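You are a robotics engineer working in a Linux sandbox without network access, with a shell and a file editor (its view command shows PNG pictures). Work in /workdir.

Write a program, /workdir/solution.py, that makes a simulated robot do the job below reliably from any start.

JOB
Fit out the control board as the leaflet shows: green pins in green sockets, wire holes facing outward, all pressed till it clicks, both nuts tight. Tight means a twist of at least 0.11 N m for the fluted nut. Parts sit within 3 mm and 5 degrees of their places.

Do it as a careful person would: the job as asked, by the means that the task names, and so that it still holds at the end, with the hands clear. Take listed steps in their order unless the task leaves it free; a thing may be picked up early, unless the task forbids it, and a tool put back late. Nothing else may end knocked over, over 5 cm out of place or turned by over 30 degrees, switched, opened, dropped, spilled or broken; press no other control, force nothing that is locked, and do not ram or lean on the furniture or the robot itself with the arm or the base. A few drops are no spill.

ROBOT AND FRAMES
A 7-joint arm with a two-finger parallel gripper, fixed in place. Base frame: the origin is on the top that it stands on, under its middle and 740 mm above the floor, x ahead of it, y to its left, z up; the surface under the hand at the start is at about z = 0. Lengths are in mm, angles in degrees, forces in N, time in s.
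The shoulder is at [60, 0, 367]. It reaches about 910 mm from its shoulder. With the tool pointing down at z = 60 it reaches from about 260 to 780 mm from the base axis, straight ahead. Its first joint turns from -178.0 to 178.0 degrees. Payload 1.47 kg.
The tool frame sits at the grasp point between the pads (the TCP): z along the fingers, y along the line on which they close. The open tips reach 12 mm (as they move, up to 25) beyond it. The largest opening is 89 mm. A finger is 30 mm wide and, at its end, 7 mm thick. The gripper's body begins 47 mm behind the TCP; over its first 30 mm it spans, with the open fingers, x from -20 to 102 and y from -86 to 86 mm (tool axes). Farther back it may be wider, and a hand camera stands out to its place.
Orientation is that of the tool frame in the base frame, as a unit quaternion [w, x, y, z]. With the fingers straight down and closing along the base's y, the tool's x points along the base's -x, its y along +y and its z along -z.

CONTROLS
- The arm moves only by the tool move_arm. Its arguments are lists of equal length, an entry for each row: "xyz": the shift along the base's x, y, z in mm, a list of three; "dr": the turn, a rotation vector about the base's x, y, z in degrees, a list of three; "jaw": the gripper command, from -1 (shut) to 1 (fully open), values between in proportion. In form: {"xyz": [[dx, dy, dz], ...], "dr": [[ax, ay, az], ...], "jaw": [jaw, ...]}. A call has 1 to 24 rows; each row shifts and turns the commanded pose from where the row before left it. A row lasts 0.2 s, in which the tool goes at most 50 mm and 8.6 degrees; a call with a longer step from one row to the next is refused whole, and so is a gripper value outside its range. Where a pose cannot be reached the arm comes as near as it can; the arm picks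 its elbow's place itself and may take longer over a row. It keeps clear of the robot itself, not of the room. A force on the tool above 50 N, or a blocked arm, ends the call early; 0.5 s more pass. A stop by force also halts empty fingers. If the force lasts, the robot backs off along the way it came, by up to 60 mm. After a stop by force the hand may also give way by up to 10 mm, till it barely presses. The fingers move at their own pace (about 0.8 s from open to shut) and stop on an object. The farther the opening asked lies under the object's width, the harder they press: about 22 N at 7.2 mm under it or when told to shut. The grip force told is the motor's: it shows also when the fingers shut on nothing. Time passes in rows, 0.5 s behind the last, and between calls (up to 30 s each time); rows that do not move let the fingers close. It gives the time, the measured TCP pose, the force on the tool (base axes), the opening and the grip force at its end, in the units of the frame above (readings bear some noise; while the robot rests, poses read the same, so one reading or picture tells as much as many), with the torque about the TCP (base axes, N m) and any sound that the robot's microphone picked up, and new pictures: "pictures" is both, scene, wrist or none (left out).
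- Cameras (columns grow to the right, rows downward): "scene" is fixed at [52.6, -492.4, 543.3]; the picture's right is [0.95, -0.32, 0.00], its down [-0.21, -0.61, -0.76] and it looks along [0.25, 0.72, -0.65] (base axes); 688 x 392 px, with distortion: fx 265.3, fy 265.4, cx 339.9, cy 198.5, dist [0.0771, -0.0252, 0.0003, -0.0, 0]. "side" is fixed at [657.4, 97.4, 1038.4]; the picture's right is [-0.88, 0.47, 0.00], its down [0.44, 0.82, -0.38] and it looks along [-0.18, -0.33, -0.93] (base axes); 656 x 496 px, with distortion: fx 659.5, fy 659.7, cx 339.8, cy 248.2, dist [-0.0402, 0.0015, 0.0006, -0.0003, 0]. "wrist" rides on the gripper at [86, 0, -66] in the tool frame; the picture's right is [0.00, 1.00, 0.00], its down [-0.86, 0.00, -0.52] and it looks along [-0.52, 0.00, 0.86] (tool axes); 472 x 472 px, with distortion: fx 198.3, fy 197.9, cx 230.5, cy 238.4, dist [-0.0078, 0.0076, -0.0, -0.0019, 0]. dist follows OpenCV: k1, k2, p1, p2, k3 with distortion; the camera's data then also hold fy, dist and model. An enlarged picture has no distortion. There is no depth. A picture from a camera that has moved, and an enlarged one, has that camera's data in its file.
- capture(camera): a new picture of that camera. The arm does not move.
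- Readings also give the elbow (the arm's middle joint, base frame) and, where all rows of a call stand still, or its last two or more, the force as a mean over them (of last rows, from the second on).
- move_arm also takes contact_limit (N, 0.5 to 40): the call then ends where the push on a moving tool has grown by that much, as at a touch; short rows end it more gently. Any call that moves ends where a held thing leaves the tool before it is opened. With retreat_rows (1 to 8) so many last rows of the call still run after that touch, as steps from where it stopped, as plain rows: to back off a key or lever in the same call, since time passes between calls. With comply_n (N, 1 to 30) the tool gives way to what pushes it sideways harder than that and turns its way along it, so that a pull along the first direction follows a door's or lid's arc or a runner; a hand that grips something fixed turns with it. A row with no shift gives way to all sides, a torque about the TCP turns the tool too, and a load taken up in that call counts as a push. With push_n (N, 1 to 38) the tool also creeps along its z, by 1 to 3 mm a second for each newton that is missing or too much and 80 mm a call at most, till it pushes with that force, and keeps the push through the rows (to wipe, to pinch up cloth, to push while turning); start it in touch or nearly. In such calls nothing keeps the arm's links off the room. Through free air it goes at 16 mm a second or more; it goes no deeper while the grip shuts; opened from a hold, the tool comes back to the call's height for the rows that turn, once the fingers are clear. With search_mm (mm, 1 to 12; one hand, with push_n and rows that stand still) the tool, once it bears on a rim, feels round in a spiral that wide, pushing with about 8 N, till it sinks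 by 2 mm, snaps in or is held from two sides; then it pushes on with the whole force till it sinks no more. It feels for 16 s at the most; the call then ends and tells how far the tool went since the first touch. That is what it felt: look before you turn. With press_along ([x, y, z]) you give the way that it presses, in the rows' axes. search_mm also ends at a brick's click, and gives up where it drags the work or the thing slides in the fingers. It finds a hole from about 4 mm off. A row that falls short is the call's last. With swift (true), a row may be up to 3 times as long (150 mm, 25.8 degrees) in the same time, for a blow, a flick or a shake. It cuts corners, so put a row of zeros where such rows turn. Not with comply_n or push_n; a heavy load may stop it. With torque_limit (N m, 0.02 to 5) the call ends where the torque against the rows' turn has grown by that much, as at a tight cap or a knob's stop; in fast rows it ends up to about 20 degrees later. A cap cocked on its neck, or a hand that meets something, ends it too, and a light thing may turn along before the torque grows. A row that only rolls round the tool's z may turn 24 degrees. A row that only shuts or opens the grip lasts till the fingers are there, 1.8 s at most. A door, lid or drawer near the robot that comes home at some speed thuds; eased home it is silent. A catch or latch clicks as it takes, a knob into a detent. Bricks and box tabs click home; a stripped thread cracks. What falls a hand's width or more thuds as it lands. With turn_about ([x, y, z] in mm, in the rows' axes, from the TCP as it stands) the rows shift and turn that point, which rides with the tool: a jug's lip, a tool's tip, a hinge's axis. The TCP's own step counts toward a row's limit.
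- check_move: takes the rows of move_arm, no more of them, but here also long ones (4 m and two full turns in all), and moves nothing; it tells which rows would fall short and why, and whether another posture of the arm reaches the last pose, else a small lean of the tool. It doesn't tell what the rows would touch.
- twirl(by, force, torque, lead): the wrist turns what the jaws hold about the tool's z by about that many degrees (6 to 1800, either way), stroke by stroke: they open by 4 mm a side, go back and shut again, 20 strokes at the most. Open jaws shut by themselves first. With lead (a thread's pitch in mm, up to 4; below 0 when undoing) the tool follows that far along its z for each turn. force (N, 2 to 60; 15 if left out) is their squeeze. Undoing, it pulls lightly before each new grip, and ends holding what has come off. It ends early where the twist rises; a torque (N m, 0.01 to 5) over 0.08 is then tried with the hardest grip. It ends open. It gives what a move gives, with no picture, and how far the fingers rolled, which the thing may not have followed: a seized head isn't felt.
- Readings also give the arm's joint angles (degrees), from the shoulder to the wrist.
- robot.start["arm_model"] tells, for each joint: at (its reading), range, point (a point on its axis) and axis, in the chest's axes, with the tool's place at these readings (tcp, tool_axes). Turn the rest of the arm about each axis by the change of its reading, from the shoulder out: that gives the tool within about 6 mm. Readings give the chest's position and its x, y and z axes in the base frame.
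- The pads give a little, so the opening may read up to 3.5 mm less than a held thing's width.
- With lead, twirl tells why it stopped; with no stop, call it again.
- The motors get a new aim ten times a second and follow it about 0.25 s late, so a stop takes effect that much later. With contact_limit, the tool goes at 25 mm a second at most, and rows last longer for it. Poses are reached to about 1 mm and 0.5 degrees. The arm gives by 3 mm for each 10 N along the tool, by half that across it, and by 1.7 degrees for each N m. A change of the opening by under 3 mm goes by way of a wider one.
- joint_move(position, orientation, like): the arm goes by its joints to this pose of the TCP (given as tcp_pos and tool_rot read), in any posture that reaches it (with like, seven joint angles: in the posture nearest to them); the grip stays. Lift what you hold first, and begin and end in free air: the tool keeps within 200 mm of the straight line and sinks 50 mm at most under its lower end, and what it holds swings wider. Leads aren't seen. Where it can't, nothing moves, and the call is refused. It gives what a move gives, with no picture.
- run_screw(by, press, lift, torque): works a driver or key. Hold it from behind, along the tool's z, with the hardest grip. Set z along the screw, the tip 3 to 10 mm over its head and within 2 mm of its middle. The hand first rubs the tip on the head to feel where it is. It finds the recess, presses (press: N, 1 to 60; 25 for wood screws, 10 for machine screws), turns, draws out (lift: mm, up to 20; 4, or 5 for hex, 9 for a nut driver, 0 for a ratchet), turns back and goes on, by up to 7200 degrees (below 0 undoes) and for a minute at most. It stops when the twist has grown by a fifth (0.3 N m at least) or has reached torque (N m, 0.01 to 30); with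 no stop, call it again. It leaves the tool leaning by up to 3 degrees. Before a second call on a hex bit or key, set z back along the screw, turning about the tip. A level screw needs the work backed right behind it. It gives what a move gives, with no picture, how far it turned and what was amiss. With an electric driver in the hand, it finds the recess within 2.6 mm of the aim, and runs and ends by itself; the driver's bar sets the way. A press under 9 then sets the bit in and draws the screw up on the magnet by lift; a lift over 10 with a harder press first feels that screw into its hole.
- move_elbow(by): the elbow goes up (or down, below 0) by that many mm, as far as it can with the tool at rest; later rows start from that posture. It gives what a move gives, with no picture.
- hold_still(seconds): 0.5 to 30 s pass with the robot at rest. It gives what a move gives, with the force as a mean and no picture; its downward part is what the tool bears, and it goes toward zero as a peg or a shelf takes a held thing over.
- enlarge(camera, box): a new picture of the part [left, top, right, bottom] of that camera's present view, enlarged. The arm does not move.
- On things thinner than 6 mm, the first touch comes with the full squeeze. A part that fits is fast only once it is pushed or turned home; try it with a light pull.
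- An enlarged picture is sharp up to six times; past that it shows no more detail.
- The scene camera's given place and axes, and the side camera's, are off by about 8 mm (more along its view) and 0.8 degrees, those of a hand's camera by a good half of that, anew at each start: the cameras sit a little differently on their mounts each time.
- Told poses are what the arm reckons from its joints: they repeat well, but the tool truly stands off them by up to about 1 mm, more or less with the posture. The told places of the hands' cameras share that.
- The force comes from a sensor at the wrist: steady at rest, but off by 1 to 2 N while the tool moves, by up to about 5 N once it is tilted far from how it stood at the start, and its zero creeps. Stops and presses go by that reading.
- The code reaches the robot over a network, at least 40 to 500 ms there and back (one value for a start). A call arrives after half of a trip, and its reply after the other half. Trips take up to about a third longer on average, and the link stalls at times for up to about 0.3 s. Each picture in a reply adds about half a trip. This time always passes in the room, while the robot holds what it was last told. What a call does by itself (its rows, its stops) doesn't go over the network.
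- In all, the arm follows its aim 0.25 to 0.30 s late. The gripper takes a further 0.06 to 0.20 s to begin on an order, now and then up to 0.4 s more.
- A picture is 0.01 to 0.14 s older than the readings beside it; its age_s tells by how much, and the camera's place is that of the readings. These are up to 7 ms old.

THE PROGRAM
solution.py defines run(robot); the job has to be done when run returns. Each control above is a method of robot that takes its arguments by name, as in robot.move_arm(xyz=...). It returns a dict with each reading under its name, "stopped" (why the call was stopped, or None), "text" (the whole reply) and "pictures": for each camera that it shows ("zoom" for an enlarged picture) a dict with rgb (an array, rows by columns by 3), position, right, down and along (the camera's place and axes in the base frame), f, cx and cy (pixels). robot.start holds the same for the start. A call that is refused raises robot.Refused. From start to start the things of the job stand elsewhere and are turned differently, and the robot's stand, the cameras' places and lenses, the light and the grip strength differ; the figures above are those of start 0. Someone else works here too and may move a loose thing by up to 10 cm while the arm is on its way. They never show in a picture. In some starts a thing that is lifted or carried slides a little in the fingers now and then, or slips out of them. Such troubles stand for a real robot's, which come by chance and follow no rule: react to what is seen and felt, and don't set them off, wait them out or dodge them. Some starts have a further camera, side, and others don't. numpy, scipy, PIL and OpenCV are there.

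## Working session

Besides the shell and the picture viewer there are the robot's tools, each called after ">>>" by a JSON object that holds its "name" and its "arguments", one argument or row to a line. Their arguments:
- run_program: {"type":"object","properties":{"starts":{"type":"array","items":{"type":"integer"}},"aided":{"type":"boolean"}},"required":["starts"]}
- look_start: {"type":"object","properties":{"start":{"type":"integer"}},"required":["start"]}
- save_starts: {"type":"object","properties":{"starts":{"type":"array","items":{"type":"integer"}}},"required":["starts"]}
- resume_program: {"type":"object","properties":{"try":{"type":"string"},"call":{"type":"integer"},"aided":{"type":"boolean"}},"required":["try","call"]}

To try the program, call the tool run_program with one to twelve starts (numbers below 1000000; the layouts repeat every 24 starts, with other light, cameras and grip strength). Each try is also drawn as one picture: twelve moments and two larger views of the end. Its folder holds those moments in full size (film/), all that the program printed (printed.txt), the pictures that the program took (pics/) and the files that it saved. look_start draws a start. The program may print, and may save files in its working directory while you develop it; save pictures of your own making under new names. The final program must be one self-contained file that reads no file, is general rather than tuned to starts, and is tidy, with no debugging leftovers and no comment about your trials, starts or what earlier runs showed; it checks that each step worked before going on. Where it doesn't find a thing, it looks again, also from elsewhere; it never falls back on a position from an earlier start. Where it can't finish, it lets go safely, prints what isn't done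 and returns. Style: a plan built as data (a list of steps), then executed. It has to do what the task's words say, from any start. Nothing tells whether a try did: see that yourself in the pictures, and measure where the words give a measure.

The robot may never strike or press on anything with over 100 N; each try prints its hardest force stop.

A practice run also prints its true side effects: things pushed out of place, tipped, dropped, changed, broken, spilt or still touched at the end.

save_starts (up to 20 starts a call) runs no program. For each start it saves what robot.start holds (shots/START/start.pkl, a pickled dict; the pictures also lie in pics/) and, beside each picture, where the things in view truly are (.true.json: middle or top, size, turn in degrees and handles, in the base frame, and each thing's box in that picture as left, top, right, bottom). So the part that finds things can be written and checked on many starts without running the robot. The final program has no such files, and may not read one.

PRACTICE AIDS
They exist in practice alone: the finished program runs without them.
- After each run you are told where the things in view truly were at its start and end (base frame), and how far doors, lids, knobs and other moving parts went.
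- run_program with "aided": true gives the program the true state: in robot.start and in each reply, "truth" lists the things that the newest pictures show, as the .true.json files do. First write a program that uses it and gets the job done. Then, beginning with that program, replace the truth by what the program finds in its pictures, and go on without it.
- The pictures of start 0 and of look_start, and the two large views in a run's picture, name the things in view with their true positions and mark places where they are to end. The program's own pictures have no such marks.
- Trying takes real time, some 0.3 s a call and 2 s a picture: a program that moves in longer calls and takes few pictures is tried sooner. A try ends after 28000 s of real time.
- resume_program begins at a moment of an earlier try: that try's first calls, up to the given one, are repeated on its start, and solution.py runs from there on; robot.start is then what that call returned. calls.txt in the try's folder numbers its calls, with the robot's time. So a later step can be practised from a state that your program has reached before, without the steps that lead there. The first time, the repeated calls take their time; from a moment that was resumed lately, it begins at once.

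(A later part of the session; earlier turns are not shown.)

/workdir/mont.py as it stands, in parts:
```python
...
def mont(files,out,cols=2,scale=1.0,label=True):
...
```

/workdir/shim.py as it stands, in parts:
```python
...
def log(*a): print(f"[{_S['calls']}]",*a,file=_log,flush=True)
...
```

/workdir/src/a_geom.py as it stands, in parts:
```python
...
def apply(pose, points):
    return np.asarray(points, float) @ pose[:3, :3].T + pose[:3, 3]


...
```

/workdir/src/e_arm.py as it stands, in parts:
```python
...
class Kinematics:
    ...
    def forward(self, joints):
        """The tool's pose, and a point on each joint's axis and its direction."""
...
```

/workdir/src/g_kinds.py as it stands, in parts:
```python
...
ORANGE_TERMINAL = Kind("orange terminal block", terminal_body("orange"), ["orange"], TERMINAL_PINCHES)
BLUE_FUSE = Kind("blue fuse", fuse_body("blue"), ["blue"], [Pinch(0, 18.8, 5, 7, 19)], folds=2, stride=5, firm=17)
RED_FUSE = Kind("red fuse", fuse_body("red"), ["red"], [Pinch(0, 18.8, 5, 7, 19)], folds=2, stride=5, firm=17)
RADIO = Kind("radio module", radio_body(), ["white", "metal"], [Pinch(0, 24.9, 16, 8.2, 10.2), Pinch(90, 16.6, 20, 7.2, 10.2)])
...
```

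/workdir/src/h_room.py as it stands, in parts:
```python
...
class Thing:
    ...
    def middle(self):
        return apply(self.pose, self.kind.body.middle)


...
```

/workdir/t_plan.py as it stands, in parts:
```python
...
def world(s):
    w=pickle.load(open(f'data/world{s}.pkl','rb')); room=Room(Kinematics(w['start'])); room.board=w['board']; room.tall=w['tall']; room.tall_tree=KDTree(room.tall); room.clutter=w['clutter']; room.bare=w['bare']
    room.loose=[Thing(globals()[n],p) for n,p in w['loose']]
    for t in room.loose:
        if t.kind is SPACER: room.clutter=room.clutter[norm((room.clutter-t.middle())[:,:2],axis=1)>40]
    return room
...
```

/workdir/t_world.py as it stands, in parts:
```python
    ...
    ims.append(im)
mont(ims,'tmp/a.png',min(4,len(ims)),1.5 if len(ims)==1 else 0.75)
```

```bash
cd /workdir; cat runs/016_start1/log.txt; python3 - <<'E'
from t_plan import *
room=world(1); K=room.kinematics
for j in ([47,50,-41,156,8,-88,34],[-24,45,15,100,-1,85,-168],[-20,62,-8,57,-6,94,-22]):
    T,P,A=K.forward(np.array(j,float)); print(np.round(T[:3,3]),np.round(P[3:]).tolist(), np.round(apply(inv(T),P[4:])).tolist())
print(K.range)
E
```

```text
g1 (0.1 -0.6 0.5) (0.2 -0.5 0.4) (-0.5 0.2 -0.5) (0.4 0.6 -0.6) (0.0 -0.6 0.6) (0.6 0.6 -0.5) rot 0.47
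g1norot (-0.4 0.0 0.2) (-0.5 -0.1 0.4) (0.3 0.1 -0.7) (0.2 0.0 0.5) (0.2 0.0 0.4) (-1.0 -0.3 -0.7) rot 0.23
g.5 (0.5 0.2 0.6) (0.5 0.3 0.7) (0.6 0.1 -0.4) (-0.2 -0.3 -0.4) (-0.1 -0.3 -0.4) (0.7 0.1 0.9) rot 0.12
g.5c (-1.0 -0.3 -0.9) (0.1 0.3 0.3) (-0.1 0.3 0.2) (0.0 0.3 0.2) (0.4 -0.9 -1.0) (0.1 0.3 0.2) rot 0.12
wait (-0.7 -0.4 0.3) (-0.6 -0.5 0.2) (-0.6 -0.4 0.2) (-0.6 -0.5 0.2) (-0.6 -0.5 0.2) (-0.6 -0.5 0.2) rot 0.12
g.7w (0.4 0.7 -0.2) (-0.5 0.1 0.1) (0.6 -0.4 0.2) (-0.6 0.0 -0.8) (0.3 0.5 0.3) (-0.2 -0.9 0.2) rot 0.12
g.3 (0.0 1.0 -0.3) (0.1 0.9 -0.4) (0.7 -0.2 0.7) (0.6 -0.2 0.6) (-0.9 0.5 -0.2) (-0.9 0.6 -0.3) rot 0.12
g1 (0.1 0.1 -0.2) (0.1 0.1 -0.2) (0.3 0.1 1.0) (-0.7 -0.5 -0.3) (0.2 -0.2 -0.3) (0.0 -0.1 -0.3) rot 0.42
g1norot (0.6 0.8 0.3) (-0.4 0.1 0.7) (-0.2 -0.9 -0.6) (0.4 0.5 -0.4) (-0.5 -0.2 0.8) (0.6 0.7 -0.4) rot 0.32
g.5 (-0.2 -0.5 0.2) (-0.1 -0.5 0.0) (-0.1 -0.5 0.0) (-0.1 -0.5 0.0) (0.5 0.8 0.2) (0.0 -0.5 0.1) rot 0.42
g.5c (0.0 0.5 0.0) (0.2 0.5 0.1) (0.1 0.5 0.0) (0.2 0.5 0.1) (0.2 0.5 0.0) (-0.8 -0.1 0.1) rot 0.45
wait (1.0 0.4 0.1) (1.0 0.3 -0.1) (1.0 0.3 -0.1) (1.1 0.3 0.0) (1.0 0.3 -0.1) (1.0 0.3 0.0) rot 0.24
g.7w (-0.1 -0.4 -0.3) (-0.2 -0.3 -0.2) (-0.2 -0.3 -0.2) (0.7 0.2 0.6) (-0.1 -0.1 -0.1) (-0.2 -0.1 -0.1) rot 0.41
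g.3 (-0.2 0.3 -0.2) (-0.2 0.3 -0.3) (-0.2 0.3 -0.3) (-0.2 0.3 -0.3) (-0.2 0.3 -0.3) (0.9 0.6 0.8) rot 0.18
g1 (0.2 -0.5 0.6) (-0.3 0.4 -0.8) (0.5 0.2 0.2) (0.4 0.2 0.1) (-0.7 -0.3 0.5) (0.2 0.3 -0.3) rot 0.20
g1norot (0.0 -0.5 -0.5) (0.2 -0.4 -0.3) (-0.5 0.6 0.8) (-0.1 -0.3 -0.2) (-0.1 -0.2 -0.1) (0.5 1.2 -0.1) rot 0.20
g.5 (-0.2 -0.7 0.5) (-0.1 -0.6 0.3) (-0.2 -0.6 0.3) (0.2 0.8 0.2) (0.2 0.8 0.1) (-0.2 -0.6 -0.8) rot 0.35
g.5c (0.4 0.5 0.1) (0.3 0.4 0.4) (-0.5 0.0 0.4) (-0.5 0.0 0.3) (-0.5 0.0 0.4) (0.6 0.7 -0.7) rot 0.15
wait (-0.5 -0.6 0.2) (-0.4 -0.6 0.1) (-0.4 -0.6 0.1) (-0.4 -0.6 0.1) (-0.4 -0.6 0.1) (-0.4 -0.6 0.1) rot 0.15
g.7w (-0.2 -0.4 0.7) (-0.2 -0.4 -0.2) (0.4 0.9 -0.2) (-0.2 -0.3 -0.3) (-0.2 -0.3 -0.2) (-0.8 0.5 0.9) rot 0.24
g.3 (1.1 -0.2 -0.2) (1.0 -0.3 0.1) (1.0 -0.3 0.0) (-0.2 0.2 0.0) (-0.2 0.0 0.0) (-0.2 0.2 0.1) rot 0.34
[534.  26. 230.] [[256.0, 159.0, 525.0], [279.0, -18.0, 223.0], [279.0, -18.0, 223.0], [388.0, 25.0, 263.0]] [[-63.0, 42.0, -247.0], [-63.0, 42.0, -247.0], [0.0, -0.0, -150.0]]
[430. -39.  95.] [[288.0, -86.0, 539.0], [554.0, -106.0, 311.0], [554.0, -106.0, 311.0], [536.0, -80.0, 192.0]] [[74.0, -16.0, -247.0], [74.0, -16.0, -247.0], [0.0, -0.0, -150.0]]
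[ 542. -275.  120.] [[324.0, -104.0, 459.0], [628.0, -251.0, 363.0], [628.0, -251.0, 363.0], [628.0, -279.0, 243.0]] [[-70.0, -29.0, -247.0], [-70.0, -29.0, -247.0], [0.0, -0.0, -150.0]]
[[-175.  175.]
 [-116.  118.]
 [-175.  175.]
 [  -3.  181.]
 [-175.  175.]
 [ -95.  178.]
 [-175.  175.]]
```

```bash
cd /workdir
python3 - <<'E'
from t_plan import *
import glob,re
ims=[]
for s,kind in ((2,RED_FUSE),(10,RED_FUSE),(3,BLUE_FUSE)):
    room=world(s); t=[t for t in room.loose if t.kind is kind][0]; m=t.middle()
    S=3; im=np.zeros((420,420,3),np.uint8)
    def dots(P,c,r):
        for p in P: cv2.circle(im,(int(210+(p[0]-m[0])*1.5),int(210-(p[1]-m[1])*1.5)),r,c if not callable(c) else c(p),-1)
    T=room.tall[room.tall[:,2]<160]; dots(T[np.argsort(T[:,2])],lambda p:(0,int(min(255,p[2]*1.6)),255),3); dots(room.clutter,(255,120,0),1)
    for o in room.loose: dots(apply(o.pose,o.kind.body.outline),(0,255,0),0)
    ims.append(im)
    near=T[norm((T-m)[:,:2],axis=1)<45]; print(s,m,len(near),near[:,2].min() if len(near) else '',near[:,2].max() if len(near) else '',norm((T-m)[:,:2],axis=1).min())
for s,name in ((2,'RED_FUSE'),(10,'RED_FUSE'),(3,'BLUE_FUSE')):
    for l in open(f'runs/014_start{s}/log.txt'):
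        if 'search '+name in l and float(l.split(' q ')[1].split()[0])>0.45: ims.append(cv2.resize(cv2.imread(f'runs/014_start{s}/v{int(l[1:l.index("]")]):04d}_s_{name}.jpg'),(420,420))); break
mont(ims,'tmp/a.png',3)
E
```

```text
2 [102.63 283.21   2.99] 0   63.264991452786354
10 [188.19 -61.92   2.99] 1 50.0 50.0 39.038064843804385
3 [ 286.18 -141.83    3.  ] 0   147.7974269218231
```

View /workdir/tmp/a.png

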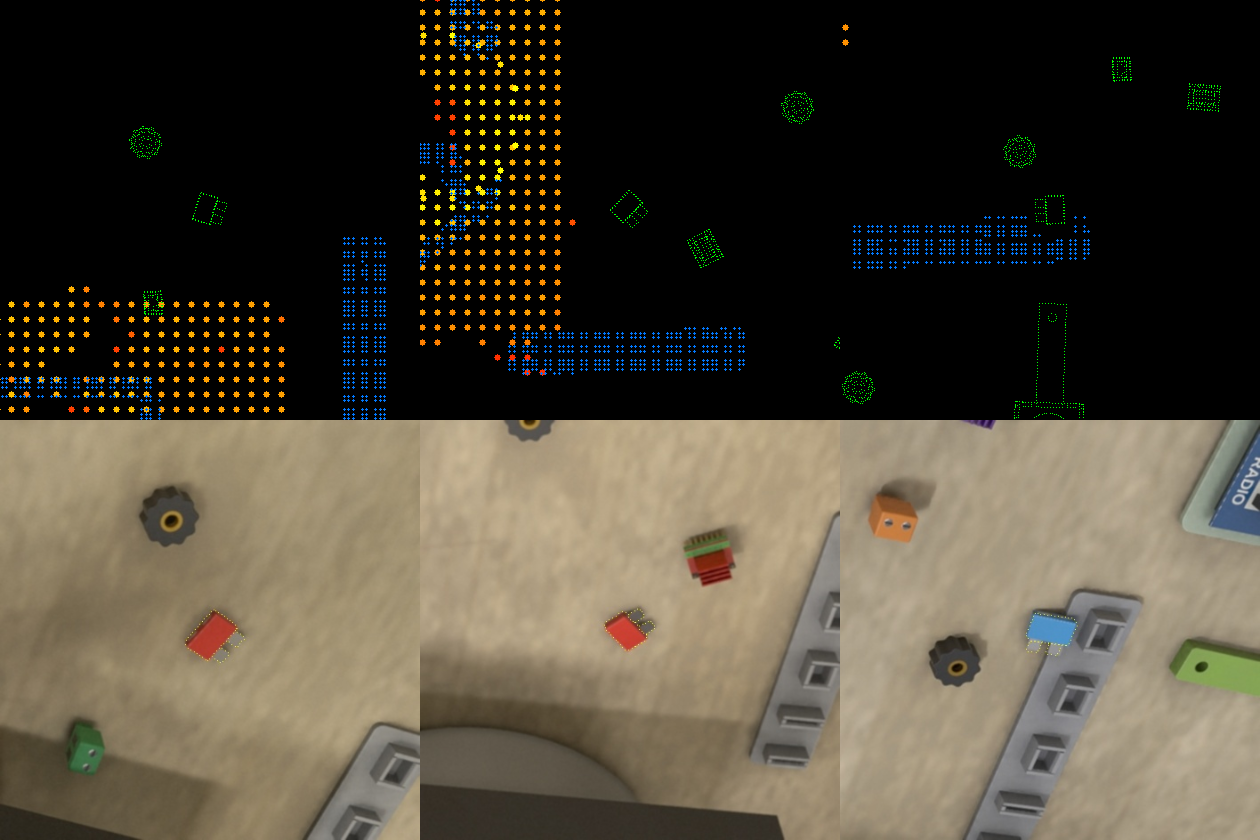

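```bash
cd /workdir; grep -A14 "^\[31[678]\] twirl\|^\[4\(09\|10\|11\)\] twirl" runs/015_start1/log.txt | grep "joint" | cut -c1-150; grep "^\[297\]\|^\[390\]" runs/015_start1/log.txt | cut -c1-140; sed -n '/^\[410\]/,/^\[412\]/p' runs/015_start1/log.txt | tail -16 | cut -c1-200; head -5 runs/015_start1/calls.txt; cat runs/015_start1/pics/$(ls runs/015_start1/pics | grep json | head -5 | tail -1) | head -c 600; ls runs/015_start1/pics | head -8; df -h /workdir | tail -1; du -sh runs
```

```text
joint angles: [-22.2, 47.6, -12.5, 90.2, 13.8, 44.1, -2.2]
joint angles: [-1.4, 55.9, -40.2, 88.8, 43.9, 51.8, 161.3]
joint angles: [-22.7, 47.7, -11.8, 90.1, 12.9, 44.0, 19.5]
joint angles: [0.3, 36.7, -41.2, 123.1, 43.9, 35.8, 146.8]
joint angles: [3.2, 38.8, -44.3, 122.7, 48.0, 37.2, 144.8]
joint angles: [-4.5, 34.5, -36.1, 124.1, 40.4, 32.7, 99.3]
[297] joint_move   t 448.9 [578.5, -326.2, 170.0] F [-0.1, -0.1, 0.2] w 20.8 28.1 j [ -41   38   11   91   -9   52 -168]  {'stops so far': 1
[390] joint_move   t 709.6 [418.3, -320.0, 170.1] F [0.4, -0.8, 0.0] w 20.8 28.1 j [-16  17 -26 125  12  40 169]  {'stops so far': 1} 
tcp_pos: [418.0, -320.1, 82.8]
tool_rot: [0.011, -0.086, 0.996, 0.003]
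contact_force: [0.7, -0.5, -0.2]
mean force: [0.87, -0.51, -0.13]
moment: [0.08, 0.09, -0.01]
gripper_width: 32.0
gripper_force: 0.1
joint angles: [-4.5, 34.5, -36.1, 124.1, 40.4, 32.7, 99.3]
elbow: [258.0, -46.9, 585.0]
chest position: [0.1, 0.1, 367.2]
chest axes: [[1.0, 0.0, 0.0], [0.0, 1.0, 0.0], [0.0, 0.0, 1.0]]
stops so far: 1
fingers rolled: 329.0
strokes: 4
stopped: the twist at the wrist rose to the torque asked for
[412] move_arm 1  t 882.4 [418.0, -320.1, 82.7] F [0.7, -0.5, -0.2] w 28.0 0.0 j   {'stops so far': 1} 
1 1.6 s move_arm
2 5.1 s joint_move
3 6.0 s move_arm
4 10.2 s joint_move
5 11.0 s move_arm
{"position": [391.6, -31.1, 155.2], "right": [0.3488, 0.9372, 0.004], "down": [0.8861, -0.3283, -0.3271], "along": [-0.3052, 0.1177, -0.945], "f": 1184.9, "cx": 251.1, "cy": 67.3, "age_s": 0.023}000_scene.json
000_scene.png
000_side.json
000_side.png
000_wrist.json
000_wrist.png
009_zoom.json
009_zoom.png
/dev/vda        252G  3.3G   78G   5% /
1.5G	runs
```

```bash
cd /workdir && ls && wc -l src/*.py
```

```text
__pycache__
ba.py
build.py
collect.py
data
dev.py
lg.py
lib.py
mech.py
mont.py
ortho.py
pics
pm.py
runs
shim.py
shots
solution.py
src
start0
steps.txt
t_cal.py
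t_col.py
t_find.py
t_k.py
t_plan.py
t_steps.py
t_stereo.py
t_survey.py
t_world.py
t_x.py
tmp
   62 src/a_geom.py
   29 src/b_colour.py
   68 src/b_shape.py
  115 src/c_models.py
   66 src/d_find.py
  159 src/d_vision.py
  137 src/e_arm.py
   58 src/f_eye.py
   96 src/g_kinds.py
  172 src/h_room.py
  260 src/i_scout.py
  133 src/j_hand.py
  142 src/k_fit.py
   48 src/l_plan.py
 1545 total
```

```bash
cd /workdir && cat src/a_geom.py src/b_colour.py src/b_shape.py
```

```text
"""Fits out the control board as its leaflet shows, guided by the hand camera.

Lengths are in mm, angles in degrees. A pose is a 4 x 4 matrix in the base frame.
"""
from collections import namedtuple
from copy import copy
from functools import cache
from itertools import product

import cv2
import numpy as np
from numpy.linalg import inv, norm
from scipy import ndimage
from scipy.optimize import least_squares
from scipy.spatial import ConvexHull, KDTree
from scipy.spatial.transform import Rotation

# ---------------------------------------------------------------- poses

UP = np.array([0.0, 0.0, 1.0])


def shift(x=0.0, y=0.0, z=0.0):
    pose = np.eye(4)
    pose[:3, 3] = x, y, z
    return pose


def turn(x=0.0, y=0.0, z=0.0):
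    pose = np.eye(4)
    pose[:3, :3] = Rotation.from_rotvec([x, y, z], degrees=True).as_matrix()
    return pose


def motion(six):
    return shift(*six[:3]) @ turn(*six[3:])


def six_of(pose):
    return np.r_[pose[:3, 3], Rotation.from_matrix(pose[:3, :3]).as_rotvec(degrees=True)]


def apply(pose, points):
    return np.asarray(points, float) @ pose[:3, :3].T + pose[:3, 3]


def turned_about(point, x=0.0, y=0.0, z=0.0):
    return shift(*point) @ turn(x, y, z) @ shift(*-np.asarray(point))


def heading(vector):
    return np.degrees(np.arctan2(vector[1], vector[0]))


def angle_between(a, b):
    return np.degrees(np.arccos(np.clip(a @ b / norm(a) / norm(b), -1, 1)))


def wrap(angle, period=360.0):
    return (angle + period / 2) % period - period / 2


# ---------------------------------------------------------------- colours
# Each colour as it shows beside a bench top of BENCH, and how far its lightness, depth and hue vary.

BENCH = np.array([150.0, 131.0, 104.0])
COLOURS = {
    "bench": ((138, 119, 91), 0.30, 0.07, 0.03), "black": ((42, 39, 37), 0.50, 0.12, 0.06),
    "green": ((58, 112, 60), 0.42, 0.12, 0.13), "red": ((140, 36, 28), 0.55, 0.35, 0.13),
    "purple": ((52, 30, 72), 0.45, 0.30, 0.09), "orange": ((170, 92, 50), 0.38, 0.15, 0.06),
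    "blue": ((55, 115, 175), 0.30, 0.12, 0.05), "pcb": ((41, 60, 95), 0.40, 0.22, 0.06),
    "white": ((170, 162, 156), 0.22, 0.05, 0.025), "metal": ((140, 135, 134), 0.45, 0.06, 0.025),
    "yellow": ((150, 116, 54), 0.42, 0.13, 0.04), "lime": ((105, 132, 62), 0.30, 0.10, 0.06),
    "mint": ((105, 110, 96), 0.45, 0.06, 0.04),
}
COLOUR_NAMES = list(COLOURS)
COLOUR_MEANS = np.log([rgb / BENCH + 0.05 for rgb, *_ in COLOURS.values()])


def colour_evidence(image):
    """For each pixel and colour: from -1 (surely not that colour) to 1 (that, and not the bench)."""
    grey, logs, odds = np.ones(3) / np.sqrt(3), np.log(image), []
    for mean, (_, lightness, depth, hue) in zip(COLOUR_MEANS, COLOURS.values()):
        tint = (mean - mean.mean()) / norm(mean - mean.mean())
        scaled = (logs - mean) @ np.array([grey / np.sqrt(3) / lightness, tint / depth, np.cross(grey, tint) / hue]).T
        odds.append((1 + (scaled ** 2).sum(-1) / 6) ** -4.5 / (lightness * depth * hue))
    odds = np.stack(odds, -1)
    otherwise = 0.7 * odds[..., :1] + 0.3 * odds.mean(-1, keepdims=True) + 0.1
    return np.clip(np.log(odds / otherwise) / 3.5, -1, 1).astype(np.float32)


# ---------------------------------------------------------------- shapes

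def thinned(points, spacing):
    return points[np.unique(np.rint(points / spacing), axis=0, return_index=True)[1]]


class Solid:
    """A convex piece of one colour, less an optional convex bore."""

    def __init__(self, colour, points, bore=None):
        self.colour, self.points, self.bore = COLOUR_NAMES.index(colour), np.array(points, float), bore
        hull = ConvexHull(self.points)
        self.planes, self.volume = np.unique(hull.equations.round(5) + 0.0, axis=0), hull.volume
        on = (np.abs(self.points @ self.planes[:, :3].T + self.planes[:, 3]) < 2e-3).astype(int)
        self.edges = np.argwhere(np.triu(on @ on.T >= 2, 1))

    def span(self, origin, rays):
        """Depths at which the rays enter and leave, and the faces' normals there."""
        slope = rays @ self.planes[:, :3].T + 1e-12
        depth = -(self.planes[:, :3] @ origin + self.planes[:, 3]) / slope
        enter, leave = np.where(slope < 0, depth, -np.inf), np.where(slope > 0, depth, np.inf)
        return enter.max(1), leave.min(1), self.planes[enter.argmax(1), :3], self.planes[leave.argmin(1), :3]

    def hit(self, origin, rays):
        near, far, normal, _ = self.span(origin, rays)
        if self.bore:
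            start, end, _, wall = self.bore.span(origin, rays)
            hollow = (start <= near + 0.05) & (near < end) & (start < end)
            near, normal = np.where(hollow, end + 0.02, near), np.where(hollow[:, None], -wall, normal)
        return np.where((near < far) & (near > 0), near, np.inf), normal


class Body:
    """A rigid thing made of solids."""

    def __init__(self, solids):
        self.solids = solids
        pieces = solids + [s.bore for s in solids if s.bore]
        self.ends = np.concatenate([s.points[s.edges] for s in pieces])
        self.points = np.concatenate([s.points for s in solids])
        self.low, self.high = self.points.min(0), self.points.max(0)
        self.middle = (self.low + self.high) / 2
        self.radius = norm(self.points - self.middle, axis=1).max()
        self.centres = np.array([s.points.mean(0) for s in solids])
        self.radii = np.array([norm(s.points - c, axis=1).max() for s, c in zip(solids, self.centres)])
        self.outline = thinned(np.concatenate([np.linspace(a, b, int(norm(b - a) / 2) + 2) for a, b in self.ends]), 1.5)


def box(colour, x, y, width, length, bottom, top, bevel=0.0, bore=None):
    half = np.array([width, length, top - bottom]) / 2
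    insets = bevel * (1 - np.eye(3)) if bevel else np.zeros((1, 3))
    corners = [sign * (half - inset) for sign in product((-1, 1), repeat=3) for inset in insets]
    return Solid(colour, np.array(corners) + [x, y, (bottom + top) / 2], bore)


def disc(colour, x, y, diameter, bottom, top, sides=20, bore=None):
    around = (np.arange(sides) + 0.5) * 2 * np.pi / sides
    radius = diameter / (1 + np.cos(np.pi / sides))
    return Solid(colour, [(x + radius * np.cos(a), y + radius * np.sin(a), z) for z in (bottom, top) for a in around], bore)


def slab(colour, width, length, corner, bottom, top, bore=None):
    """A centred plate with rounded corners."""
    arc = np.radians([0, 30, 60, 90])
    outline = np.c_[width / 2 - corner * (1 - np.cos(arc)), length / 2 - corner * (1 - np.sin(arc))]
    return Solid(colour, [(sx * x, sy * y, z) for sx, sy, z in product((-1, 1), (-1, 1), (bottom, top)) for x, y in outline], bore)
```

```bash
cd /workdir && cat src/c_models.py
```

```text
# ---------------------------------------------------------------- the kit
# Each part has its origin in the middle of its underside and the board's axes when fitted:
# x from the IN socket toward the radio, y toward the power supply.

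PCB_TOP, SOCKET_TOP, POCKET_TOP, STUD_TOP = 15.6, 24.1, 24.6, 61.0
DRIVER_SOCKETS = [(x, -9) for x in (-54, -27, 0, 27, 54)]
TERMINAL_SOCKETS = [(x, -60) for x in (-74, -44, -14)]
FUSE_SOCKETS = [(x, -60) for x in (14, 38)]
RADIO_SOCKET = (70, -60)
STUDS = [(-80, -9), (80, -9)]
PIN_ROWS = (("green", -6.35), ("black", 6.35))


def board_body():
    solids = [slab("mint", 200, 180, 5, 0, 5.8), box("pcb", 0, -33, 183.6, 99.8, PCB_TOP - 1.6, PCB_TOP),
              box("mint", 0, 58.8, 169.2, 51.3, 5.8, 35.2), box("white", 0, 58.8, 169.2, 51.3, 35.2, 35.7)]
    for x, y in DRIVER_SOCKETS + [RADIO_SOCKET]:
        solids.append(box("white", x, y, 22.6, 26.6, PCB_TOP, PCB_TOP + 0.02))
        solids += [box(colour, x + row, y, 4.95, 22.5, PCB_TOP, SOCKET_TOP) for colour, row in PIN_ROWS]
    for colour, (x, y) in zip(("green", "green", "orange"), TERMINAL_SOCKETS):
        solids.append(box(colour, x, y, 15.6, 11.6, PCB_TOP, POCKET_TOP, bore=box(colour, x, y, 11.3, 7.3, PCB_TOP, POCKET_TOP)))
    solids += [box("black", x, y, 6.6, 20.5, PCB_TOP, POCKET_TOP) for x, y in FUSE_SOCKETS]
    solids += [box("black", x, -39, width, 8, PCB_TOP, 16.9) for x, width in ((-60, 12), (-30, 8), (2, 14), (55, 10))]
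    solids += [disc("white", x, 11, 5.9, 20.9, 21.4, 12) for x in (-40.5, -13.5, 13.5, 40.5)]
    solids += [disc("metal", x, y, 5, PCB_TOP, STUD_TOP, 8) for x, y in STUDS]
    solids += [disc("black", -23.05 + 6.63 * i, 45 + 10.4 * j, 4.7, 35.7, 35.72, 8) for i in range(16) for j in range(4)]
    return Body(solids)


def pin_headers():
    solids = []
    for colour, row in PIN_ROWS:
        solids += [box(colour, row, 0, 3.9, 20.2, 6.1, 8.6), box(colour, row, 0, 3.2, 20.4, 10.2, 10.26)]
        solids += [box("yellow", row, 2.54 * (k - 3.5), 0.8, 0.8, 0, 6.1) for k in range(8)]
    return solids


def driver_body(colour):
    fins = [box(colour, 2.65 * k, 0, 0.95, 13.9, 12.3, 22) for k in (-1.5, -0.5, 0.5, 1.5)]
    return Body([box(colour, 0, 0, 16.7, 20.4, 8.6, 10.2), box(colour, 0, 0, 8.9, 13.9, 10.2, 12.3)] + fins + pin_headers())


def radio_body():
    aerial = [box("yellow", 0, y, 8, 0.75, 10.2, 10.25) for y in (6.3, 8.3, 10.3)]
    return Body([box("white", 0, 0, 16.6, 24.9, 8.6, 10.2), box("metal", 0, -3.3, 9, 15.1, 10.2, 13.4)] + aerial + pin_headers())


def terminal_body(colour):
    screws = [disc("metal", x, 1.5, 3.65, 23, 23.2, 12) for x in (-3.8, 3.8)]
    holes = [box("black", x, -5.95, 4.5, 0.2, 12, 18) for x in (-3.8, 3.8)]
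    return Body([box(colour, 0, 0, 15.4, 11.9, 8, 23, bevel=0.6), box(colour, 0, 0, 10.4, 6.4, 0, 8)] + screws + holes)


def fuse_body(colour):
    return Body([box(colour, 0, 0, 5, 18.8, 6.7, 19, bevel=0.45)] + [box("metal", 0, y, 0.7, 5.3, 0, 6.7) for y in (-4.7, 4.7)])


def spacer_body():
    return Body([disc("yellow", 0, 0, 14, 0, 31.6, 24, bore=disc("yellow", 0, 0, 5.5, 0, 31.6, 16))])


def nut_body():
    flutes = [disc("black", 8.76 * np.cos(a), 8.76 * np.sin(a), 4, 0, 11, 10) for a in np.radians(np.arange(0, 360, 36))]
    ring = disc("yellow", 0, 0, 8.5, 11, 11.05, 16, bore=disc("yellow", 0, 0, 5.1, 11, 11.05, 16))
    return Body([disc("black", 0, 0, 19, 0, 11), ring] + flutes)


def fan_body():
    return Body([slab("black", 40, 40, 3, 0, 10), disc("yellow", 0, 0, 18.5, 10, 10.1, 24)])


def bracket_body():
    solids = [slab("lime", 45.8, 45.8, 1, 0, 8, bore=disc("lime", 0, 0, 31.9, 0, 8, 24))]
    for side in (-1, 1):
        solids.append(box("lime", side * 54.5, 0, 69, 17.9, 0, 8, bore=disc("lime", side * 80, 0, 5.7, 0, 8, 12)))
        for other in (-1, 1):
            solids += [box("lime", side * 17.55, other * 21.55, 10.7, 2.7, 8, 13), box("lime", side * 21.55, other * 17.55, 2.7, 10.7, 8, 13)]
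    return Body(solids)


# ---------------------------------------------------------------- the hand

FULL_OPENING = 89.0
TOOL_DOWN = turn(y=180)


def tip_reach(opening):
    """How far the fingertips stand out beyond the TCP."""
    return np.sqrt(55.0 ** 2 - (opening / 2 - 9.4) ** 2) - 30.0


def fingers_body(opening):
    def plate(width, corner, inner, outer, short):
        arc = np.radians(np.linspace(0, 90, 5))
        end = tip_reach(opening) - short
        outline = [(width / 2 - corner * (1 - np.cos(a)), end - corner * (1 - np.sin(a))) for a in arc] + [(width / 2, end - 38)]
        return [Solid("black", [(sx * x, side * (opening / 2 + y), z) for sx in (-1, 1) for y in (inner, outer) for x, z in outline])
                for side in (-1, 1)]

    return Body(plate(30, 3, 0, 2, 1.4) + plate(32, 4, 2, 6.95, 0) + plate(16.3, 7, 6.95, 13.7, 7.8))


def hand_boxes(width, opening):
    """Boxes (low and high corner, tool frame) round the hand while its fingers go from an opening to a width."""
    tip, inner, outer = tip_reach(width), width / 2 + 1.2, opening / 2
    halves = [(13.2, inner, outer + 7, -14, tip), (14.8, inner, outer + 7, -14, tip - 1.2), (16, inner, outer + 7, -26, tip - 2.8),
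              (8.2, inner, outer + 13.7, -26, tip - 7.8), (12, inner, outer + 20, -45, -10), (12, 0, outer + 36, -50, -24)]
    boxes = [[(-x, min(side * a, side * b), back), (x, max(side * a, side * b), front)]
             for x, a, b, back, front in halves for side in (-1, 1)]
    knuckle = 62 + 0.3 * opening
    boxes += [[(-12, -knuckle, -82), (12, knuckle, -38)], [(-29, -55, -85), (29, 55, -44)], [(-41, -56, -250), (41, 56, -80)],
              [(72, -17, -104), (113, 17, -60)], [(30, -13, -132), (100, 13, -82)], [(-60, -28, -126), (-30, 28, -79)]]
    return np.array(boxes, float)
```

```bash
cd /workdir && cat src/d_vision.py src/d_find.py
```

```text
# ---------------------------------------------------------------- pictures

class View:
    """A picture with its pinhole camera; colours are relative to the bench top."""

    def __init__(self, picture, camera, bench):
        self.camera, self.f, self.centre = camera, picture["f"], np.array([picture["cx"], picture["cy"]])
        self.image = cv2.GaussianBlur(picture["rgb"].astype(np.float32), (0, 0), 0.7) / bench.astype(np.float32) + 0.05
        self.size, self.bench = np.array(self.image.shape[1::-1]), bench

    def moved(self, change):
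        view = copy(self)
        view.camera = self.camera @ change
        return view

    def project(self, points):
        local = apply(inv(self.camera), points)
        return self.f * local[..., :2] / np.maximum(local[..., 2:], 1.0) + self.centre

    def rays(self, pixels):
        return np.c_[(pixels - self.centre) / self.f, np.ones(len(pixels))] @ self.camera[:3, :3].T

    def on_level(self, pixels, height):
        rays = self.rays(pixels)
        return self.camera[:3, 3] + rays * (height - self.camera[2, 3]) / np.minimum(rays[:, 2:], -1e-3)

    def depth(self, points):
        return apply(inv(self.camera), points)[..., 2]

    def shows(self, pixels, margin=2):
        return ((pixels >= margin) & (pixels <= self.size - 1 - margin)).all(-1)

    def lookup(self, mask, pixels):
        columns, rows = np.moveaxis(np.clip(np.rint(pixels), 0, self.size - 1).astype(int), -1, 0)
        return mask[rows, columns]

    def sample(self, pixels, blur=0.0):
        pixels = pixels.astype(np.float32)
        image = cv2.GaussianBlur(self.image, (0, 0), blur) if blur > 0.6 else self.image
        return cv2.remap(image, pixels[..., 0], pixels[..., 1], cv2.INTER_LINEAR, borderMode=cv2.BORDER_REPLICATE)


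def cast(scene, view, pixels):
    """Depth, colour, normal and index of what a scene of (body, pose) shows at the pixels."""
    count = len(pixels)
    depth, colour, normal, index = np.full(count, np.inf), np.zeros(count, int), np.tile(UP, (count, 1)), np.full(count, -1)
    world = view.rays(pixels)
    for k, (body, pose) in enumerate(scene):
        origin, rays = apply(inv(pose), view.camera[:3, 3]), world @ pose[:3, :3]
        offsets = body.centres - origin
        near = (offsets @ rays.T / norm(rays, axis=1)) ** 2 > ((offsets ** 2).sum(1) - body.radii ** 2)[:, None]
        for solid, mask in zip(body.solids, near):
            which = np.flatnonzero(mask)
            if len(which):
                reach, facing = solid.hit(origin, rays[which])
                front = reach < depth[which]
                which = which[front]
                depth[which], colour[which], index[which] = reach[front], solid.colour, k
                normal[which] = facing[front] @ pose[:3, :3].T
    return depth, colour, normal, index


Edges = namedtuple("Edges", "segment part points pixels normals contrast")
SHADE_BLIND = np.eye(3) - 0.6 / 3


def visible_edges(body, pose, others, view, step=4.0):
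    """Points along the body's visible edges, and the change of colour expected across each."""
    ends = view.project(apply(pose, body.ends))
    along = ends[:, 1] - ends[:, 0]
    length = norm(along, axis=1)
    counts = np.where(length > 1.5, np.clip(np.round(length / step), 1, 200), 0).astype(int)
    segment = np.repeat(np.arange(len(counts)), counts)
    part = (np.arange(len(segment)) - (np.cumsum(counts) - counts)[segment] + 0.5) / counts[segment]
    points = body.ends[segment, 0] + part[:, None] * (body.ends[segment, 1] - body.ends[segment, 0])
    pixels = view.project(apply(pose, points))
    normals = along[segment] @ [[0, 1], [-1, 0]] / length[segment, None]
    edges = [a[view.shows(pixels, 4)] for a in (segment, part, points, pixels, normals)]
    points, pixels, normals = edges[2:]
    probes = np.concatenate([pixels + k * normals for k in (0, -0.4, 0.4, -2.0, 2.0)])
    depth, colour, facing, _ = [a.reshape(5, len(pixels), *a.shape[1:]) for a in cast([(body, pose)] + others, view, probes)]
    bent = (facing[1] * facing[2]).sum(1) < 0.5
    keep = (depth[0] > view.depth(apply(pose, points)) - 0.3) & ((colour[1] != colour[2]) | bent)
    keep &= (colour[3] == colour[1]) & (colour[4] == colour[2])
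    keep &= ((facing[3] * facing[1]).sum(1) > 0.5) & ((facing[4] * facing[2]).sum(1) > 0.5) | (colour[1] != colour[2])
    contrast = (COLOUR_MEANS[colour[2]] - COLOUR_MEANS[colour[1]]) @ SHADE_BLIND
    return Edges(*[a[keep] for a in edges], contrast[keep])


def edge_response(view, edges, reach):
    """How much each place on the edges' normals looks like the expected edge."""
    offsets = np.arange(-reach - 3, reach + 4)
    line = edges.pixels[:, None] + offsets[:, None] * edges.normals[:, None]
    tangent = (edges.normals @ [[0, 1], [-1, 0]])[:, None]
    profile = sum(view.sample(line + k * tangent) for k in (-1.2, 0, 1.2)) / 3
    change = (profile[:, 4:-2] - profile[:, 2:-4]) / ((profile[:, 6:] + profile[:, :-6] + profile[:, 3:-3]) / 3) @ SHADE_BLIND
    size = norm(edges.contrast, axis=1)
    aligned = (change * edges.contrast[:, None]).sum(2) / np.maximum(size, 1e-6)[:, None]
    return np.maximum(np.where(size[:, None] > 0.25, aligned, 0.7 * norm(change, axis=2)), 0)


def edge_peaks(response, expected, spread):
    """The offset and the weight of the best peak near the expected offset on each line."""
    reach = response.shape[1] // 2
    left, mid, right = response[:, :-2], response[:, 1:-1], response[:, 2:]
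    place = np.arange(1 - reach, reach) + 0.5 * (left - right) / np.minimum(left - 2 * mid + right, -1e-6)
    strength = np.where((mid >= left) & (mid > right), mid ** 2 / (mid ** 2 + 0.07 ** 2), 0)
    best = (strength * np.sqrt(mid) * np.exp(-0.5 * ((place - expected[:, None]) / spread) ** 2)).argmax(1)
    rows = np.arange(len(best))
    return np.clip(place[rows, best], -reach, reach), strength[rows, best]


def coarse_change(response, slope, leeway):
    """The motion that lays most edges on peaks, tried out along the ways that show most in the picture."""
    reach, rows = response.shape[1] // 2, np.arange(len(response))[:, None]
    strength = cv2.GaussianBlur((response / (response + 0.15)).astype(np.float32), (2 * reach + 1, 1), reach / 12)
    strength = np.pad(strength - strength.mean(1, keepdims=True), ((0, 0), (1, 1)))
    _, sizes, ways = np.linalg.svd(slope * leeway, full_matrices=False)
    spans = np.minimum(2.0, 0.6 * reach * np.sqrt(len(slope)) / np.maximum(sizes, 1e-9))
    change, grid = np.zeros(6), np.linspace(-1, 1, 21)
    for pair, part in (([0, 1], 1.0), ([2, 3], 0.6), ([0, 1], 0.5), ([2, 3], 0.3)):
        trials = change + np.array(list(product(grid, grid))) @ (part * spans[pair, None] * ways[pair] * leeway)
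        offsets = np.clip(np.rint(slope @ trials.T).astype(int) + reach + 1, 0, 2 * reach + 2)
        change = trials[(strength[rows, offsets].mean(0) - 0.005 * ((trials / leeway) ** 2).sum(1)).argmax()]
    return change


Fit = namedtuple("Fit", "pose quality information")


def fit_pose(body, pose, view, leeway, others=(), reaches=(12, 6, 4), axes=None, step=4.0):
    """Moves a body till its edges lie on the picture's.

    leeway: how far it may shift along and turn about the given axes (the base's if left out).
    """
    frame = np.eye(4)
    frame[:3, :3] = np.eye(3) if axes is None else axes[:3, :3]
    frame[:3, 3] = apply(pose, body.middle)
    local, moved, prior = inv(frame) @ pose, np.zeros(6), np.diag(np.array(leeway, float) ** -2)
    for reach in reaches:
        pose = frame @ motion(moved) @ local
        edges = visible_edges(body, pose, list(others), view, step)
        if len(edges.points) < 12:
            return Fit(pose, 0.0, np.zeros((6, 6)))
        response = edge_response(view, edges, reach)
        nudged = [view.project(apply(frame @ motion(moved + 0.01 * unit) @ local, edges.points)) for unit in np.eye(6)]
        slope = np.stack([((p - edges.pixels) * edges.normals).sum(1) / 0.01 for p in nudged], 1)
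        change = coarse_change(response, slope, np.array(leeway, float)) if reach > 5 else np.zeros(6)
        for spread in np.geomspace(max(3.0, reach / 3), max(1.5, reach / 6), 6):
            found, strength = edge_peaks(response, slope @ change, spread)
            weight = strength / (1 + (2.5 * (found - slope @ change) / spread) ** 2) ** 2
            information = 0.15 * (slope.T * weight) @ slope
            change = np.linalg.solve(information + prior, 0.15 * (slope.T * weight) @ found - prior @ moved)
        moved = moved + change
    tolerance = max(1.0, 0.22 * view.f / view.depth(frame[:3, 3]))
    quality = np.mean(strength * np.exp(-0.5 * ((found - slope @ change) / tolerance) ** 2))
    return Fit(frame @ motion(moved) @ local, quality, information)


def agreement(body, pose, view, others=()):
    """How well the picture's colours bear out the body at this pose, and over what area in mm²."""
    corners = view.project(apply(pose, body.points))
    low, high = np.maximum(corners.min(0), 0), np.minimum(corners.max(0), view.size - 1)
    if (high - low < 4).any():
        return -1.0, 0.0
    step = (high - low).max() / 64
    pixels = np.mgrid[low[0]:high[0]:step, low[1]:high[1]:step].reshape(2, -1).T
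    depth, colour, _, index = cast([(body, pose)] + list(others), view, pixels)
    own = index == 0
    if own.sum() < 20:
        return -1.0, 0.0
    evidence = colour_evidence(view.sample(pixels[None, own])[0])
    return evidence[np.arange(own.sum()), colour[own]].mean(), ((step * depth[own] / view.f) ** 2).sum()


def slide_by_colour(body, poses, view, within):
    """Slides each pose over the bench to where the colours suit it best; the best come first."""
    middle = apply(poses[0], body.middle)
    scale = view.f / view.depth(middle)
    cells, spare = 20, int(np.ceil(within / body.radius * 18))
    step, centre = body.radius * scale / 18, view.project(middle)
    wide = centre + step * np.mgrid[-cells - spare:cells + spare + 1, -cells - spare:cells + spare + 1].T
    evidence = colour_evidence(view.sample(wide, step / 2)) * view.shows(wide, 0)[..., None]
    window = wide[spare:-spare, spare:-spare].reshape(-1, 2)
    ranked = []
    for pose in poses:
        _, colour, _, index = cast([(body, pose)], view, window)
        score = np.zeros((2 * spare + 1,) * 2, np.float32)
        for k in np.unique(colour[index == 0]):
            stencil = (colour == k).astype(np.float32).reshape(2 * cells + 1, -1)
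            score += cv2.matchTemplate(np.ascontiguousarray(evidence[..., k]), stencil, cv2.TM_CCORR)
        _, best, _, place = cv2.minMaxLoc(score)
        ends = view.on_level(centre + step * np.array([[spare, spare], place]) - step * spare, middle[2])
        ranked.append((best, shift(*(ends[1] - ends[0])) @ pose))
    return [pose for _, pose in sorted(ranked, key=lambda entry: -entry[0])]


Sighting = namedtuple("Sighting", "pose quality agreement score")


def sight(body, pose, view, leeway, others=(), slack=2.5, axes=None):
    """Fits a body whose edges are expected within so many mm, and rates the result."""
    reach = int(np.clip(slack * view.f / view.depth(apply(pose, body.middle)), 5, 60))
    reaches = [r for r in (reach, reach // 2, reach // 4) if r > 4] + [4]
    fit = fit_pose(body, pose, view, leeway, others, reaches, axes)
    colours, area = agreement(body, fit.pose, view, others)
    return Sighting(fit.pose, fit.quality, colours, max(colours, 0) * area * (0.3 + fit.quality))


def search(body, rests, view, near, within, others=(), sag=0.5):
    """Finds a body that lies in one of its resting poses, turned any way, near a place on the bench."""
    spot = np.r_[near[:2], 0]
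    trials = [shift(*spot) @ turn(z=yaw) @ rest for rest in rests for yaw in range(0, 360, 15)]
    leads = []
    for pose in slide_by_colour(body, trials, view, within):
        if len(leads) < 2 + len(rests) and all(norm(six_of(inv(lead) @ pose)[3:]) > 25 for lead in leads):
            leads.append(pose)
    sightings = []
    for lead in leads:
        finer = [turned_about(apply(lead, body.middle), z=angle) @ lead for angle in (-9, -6, -3, 0, 3, 6, 9)]
        pose = slide_by_colour(body, finer, view, body.radius / 6)[0]
        sightings.append(sight(body, pose, view, [5, 5, sag, 0.5, 0.5, 8], others, body.radius / 25 + 1.5))
    return max(sightings, key=lambda s: s.score)
```

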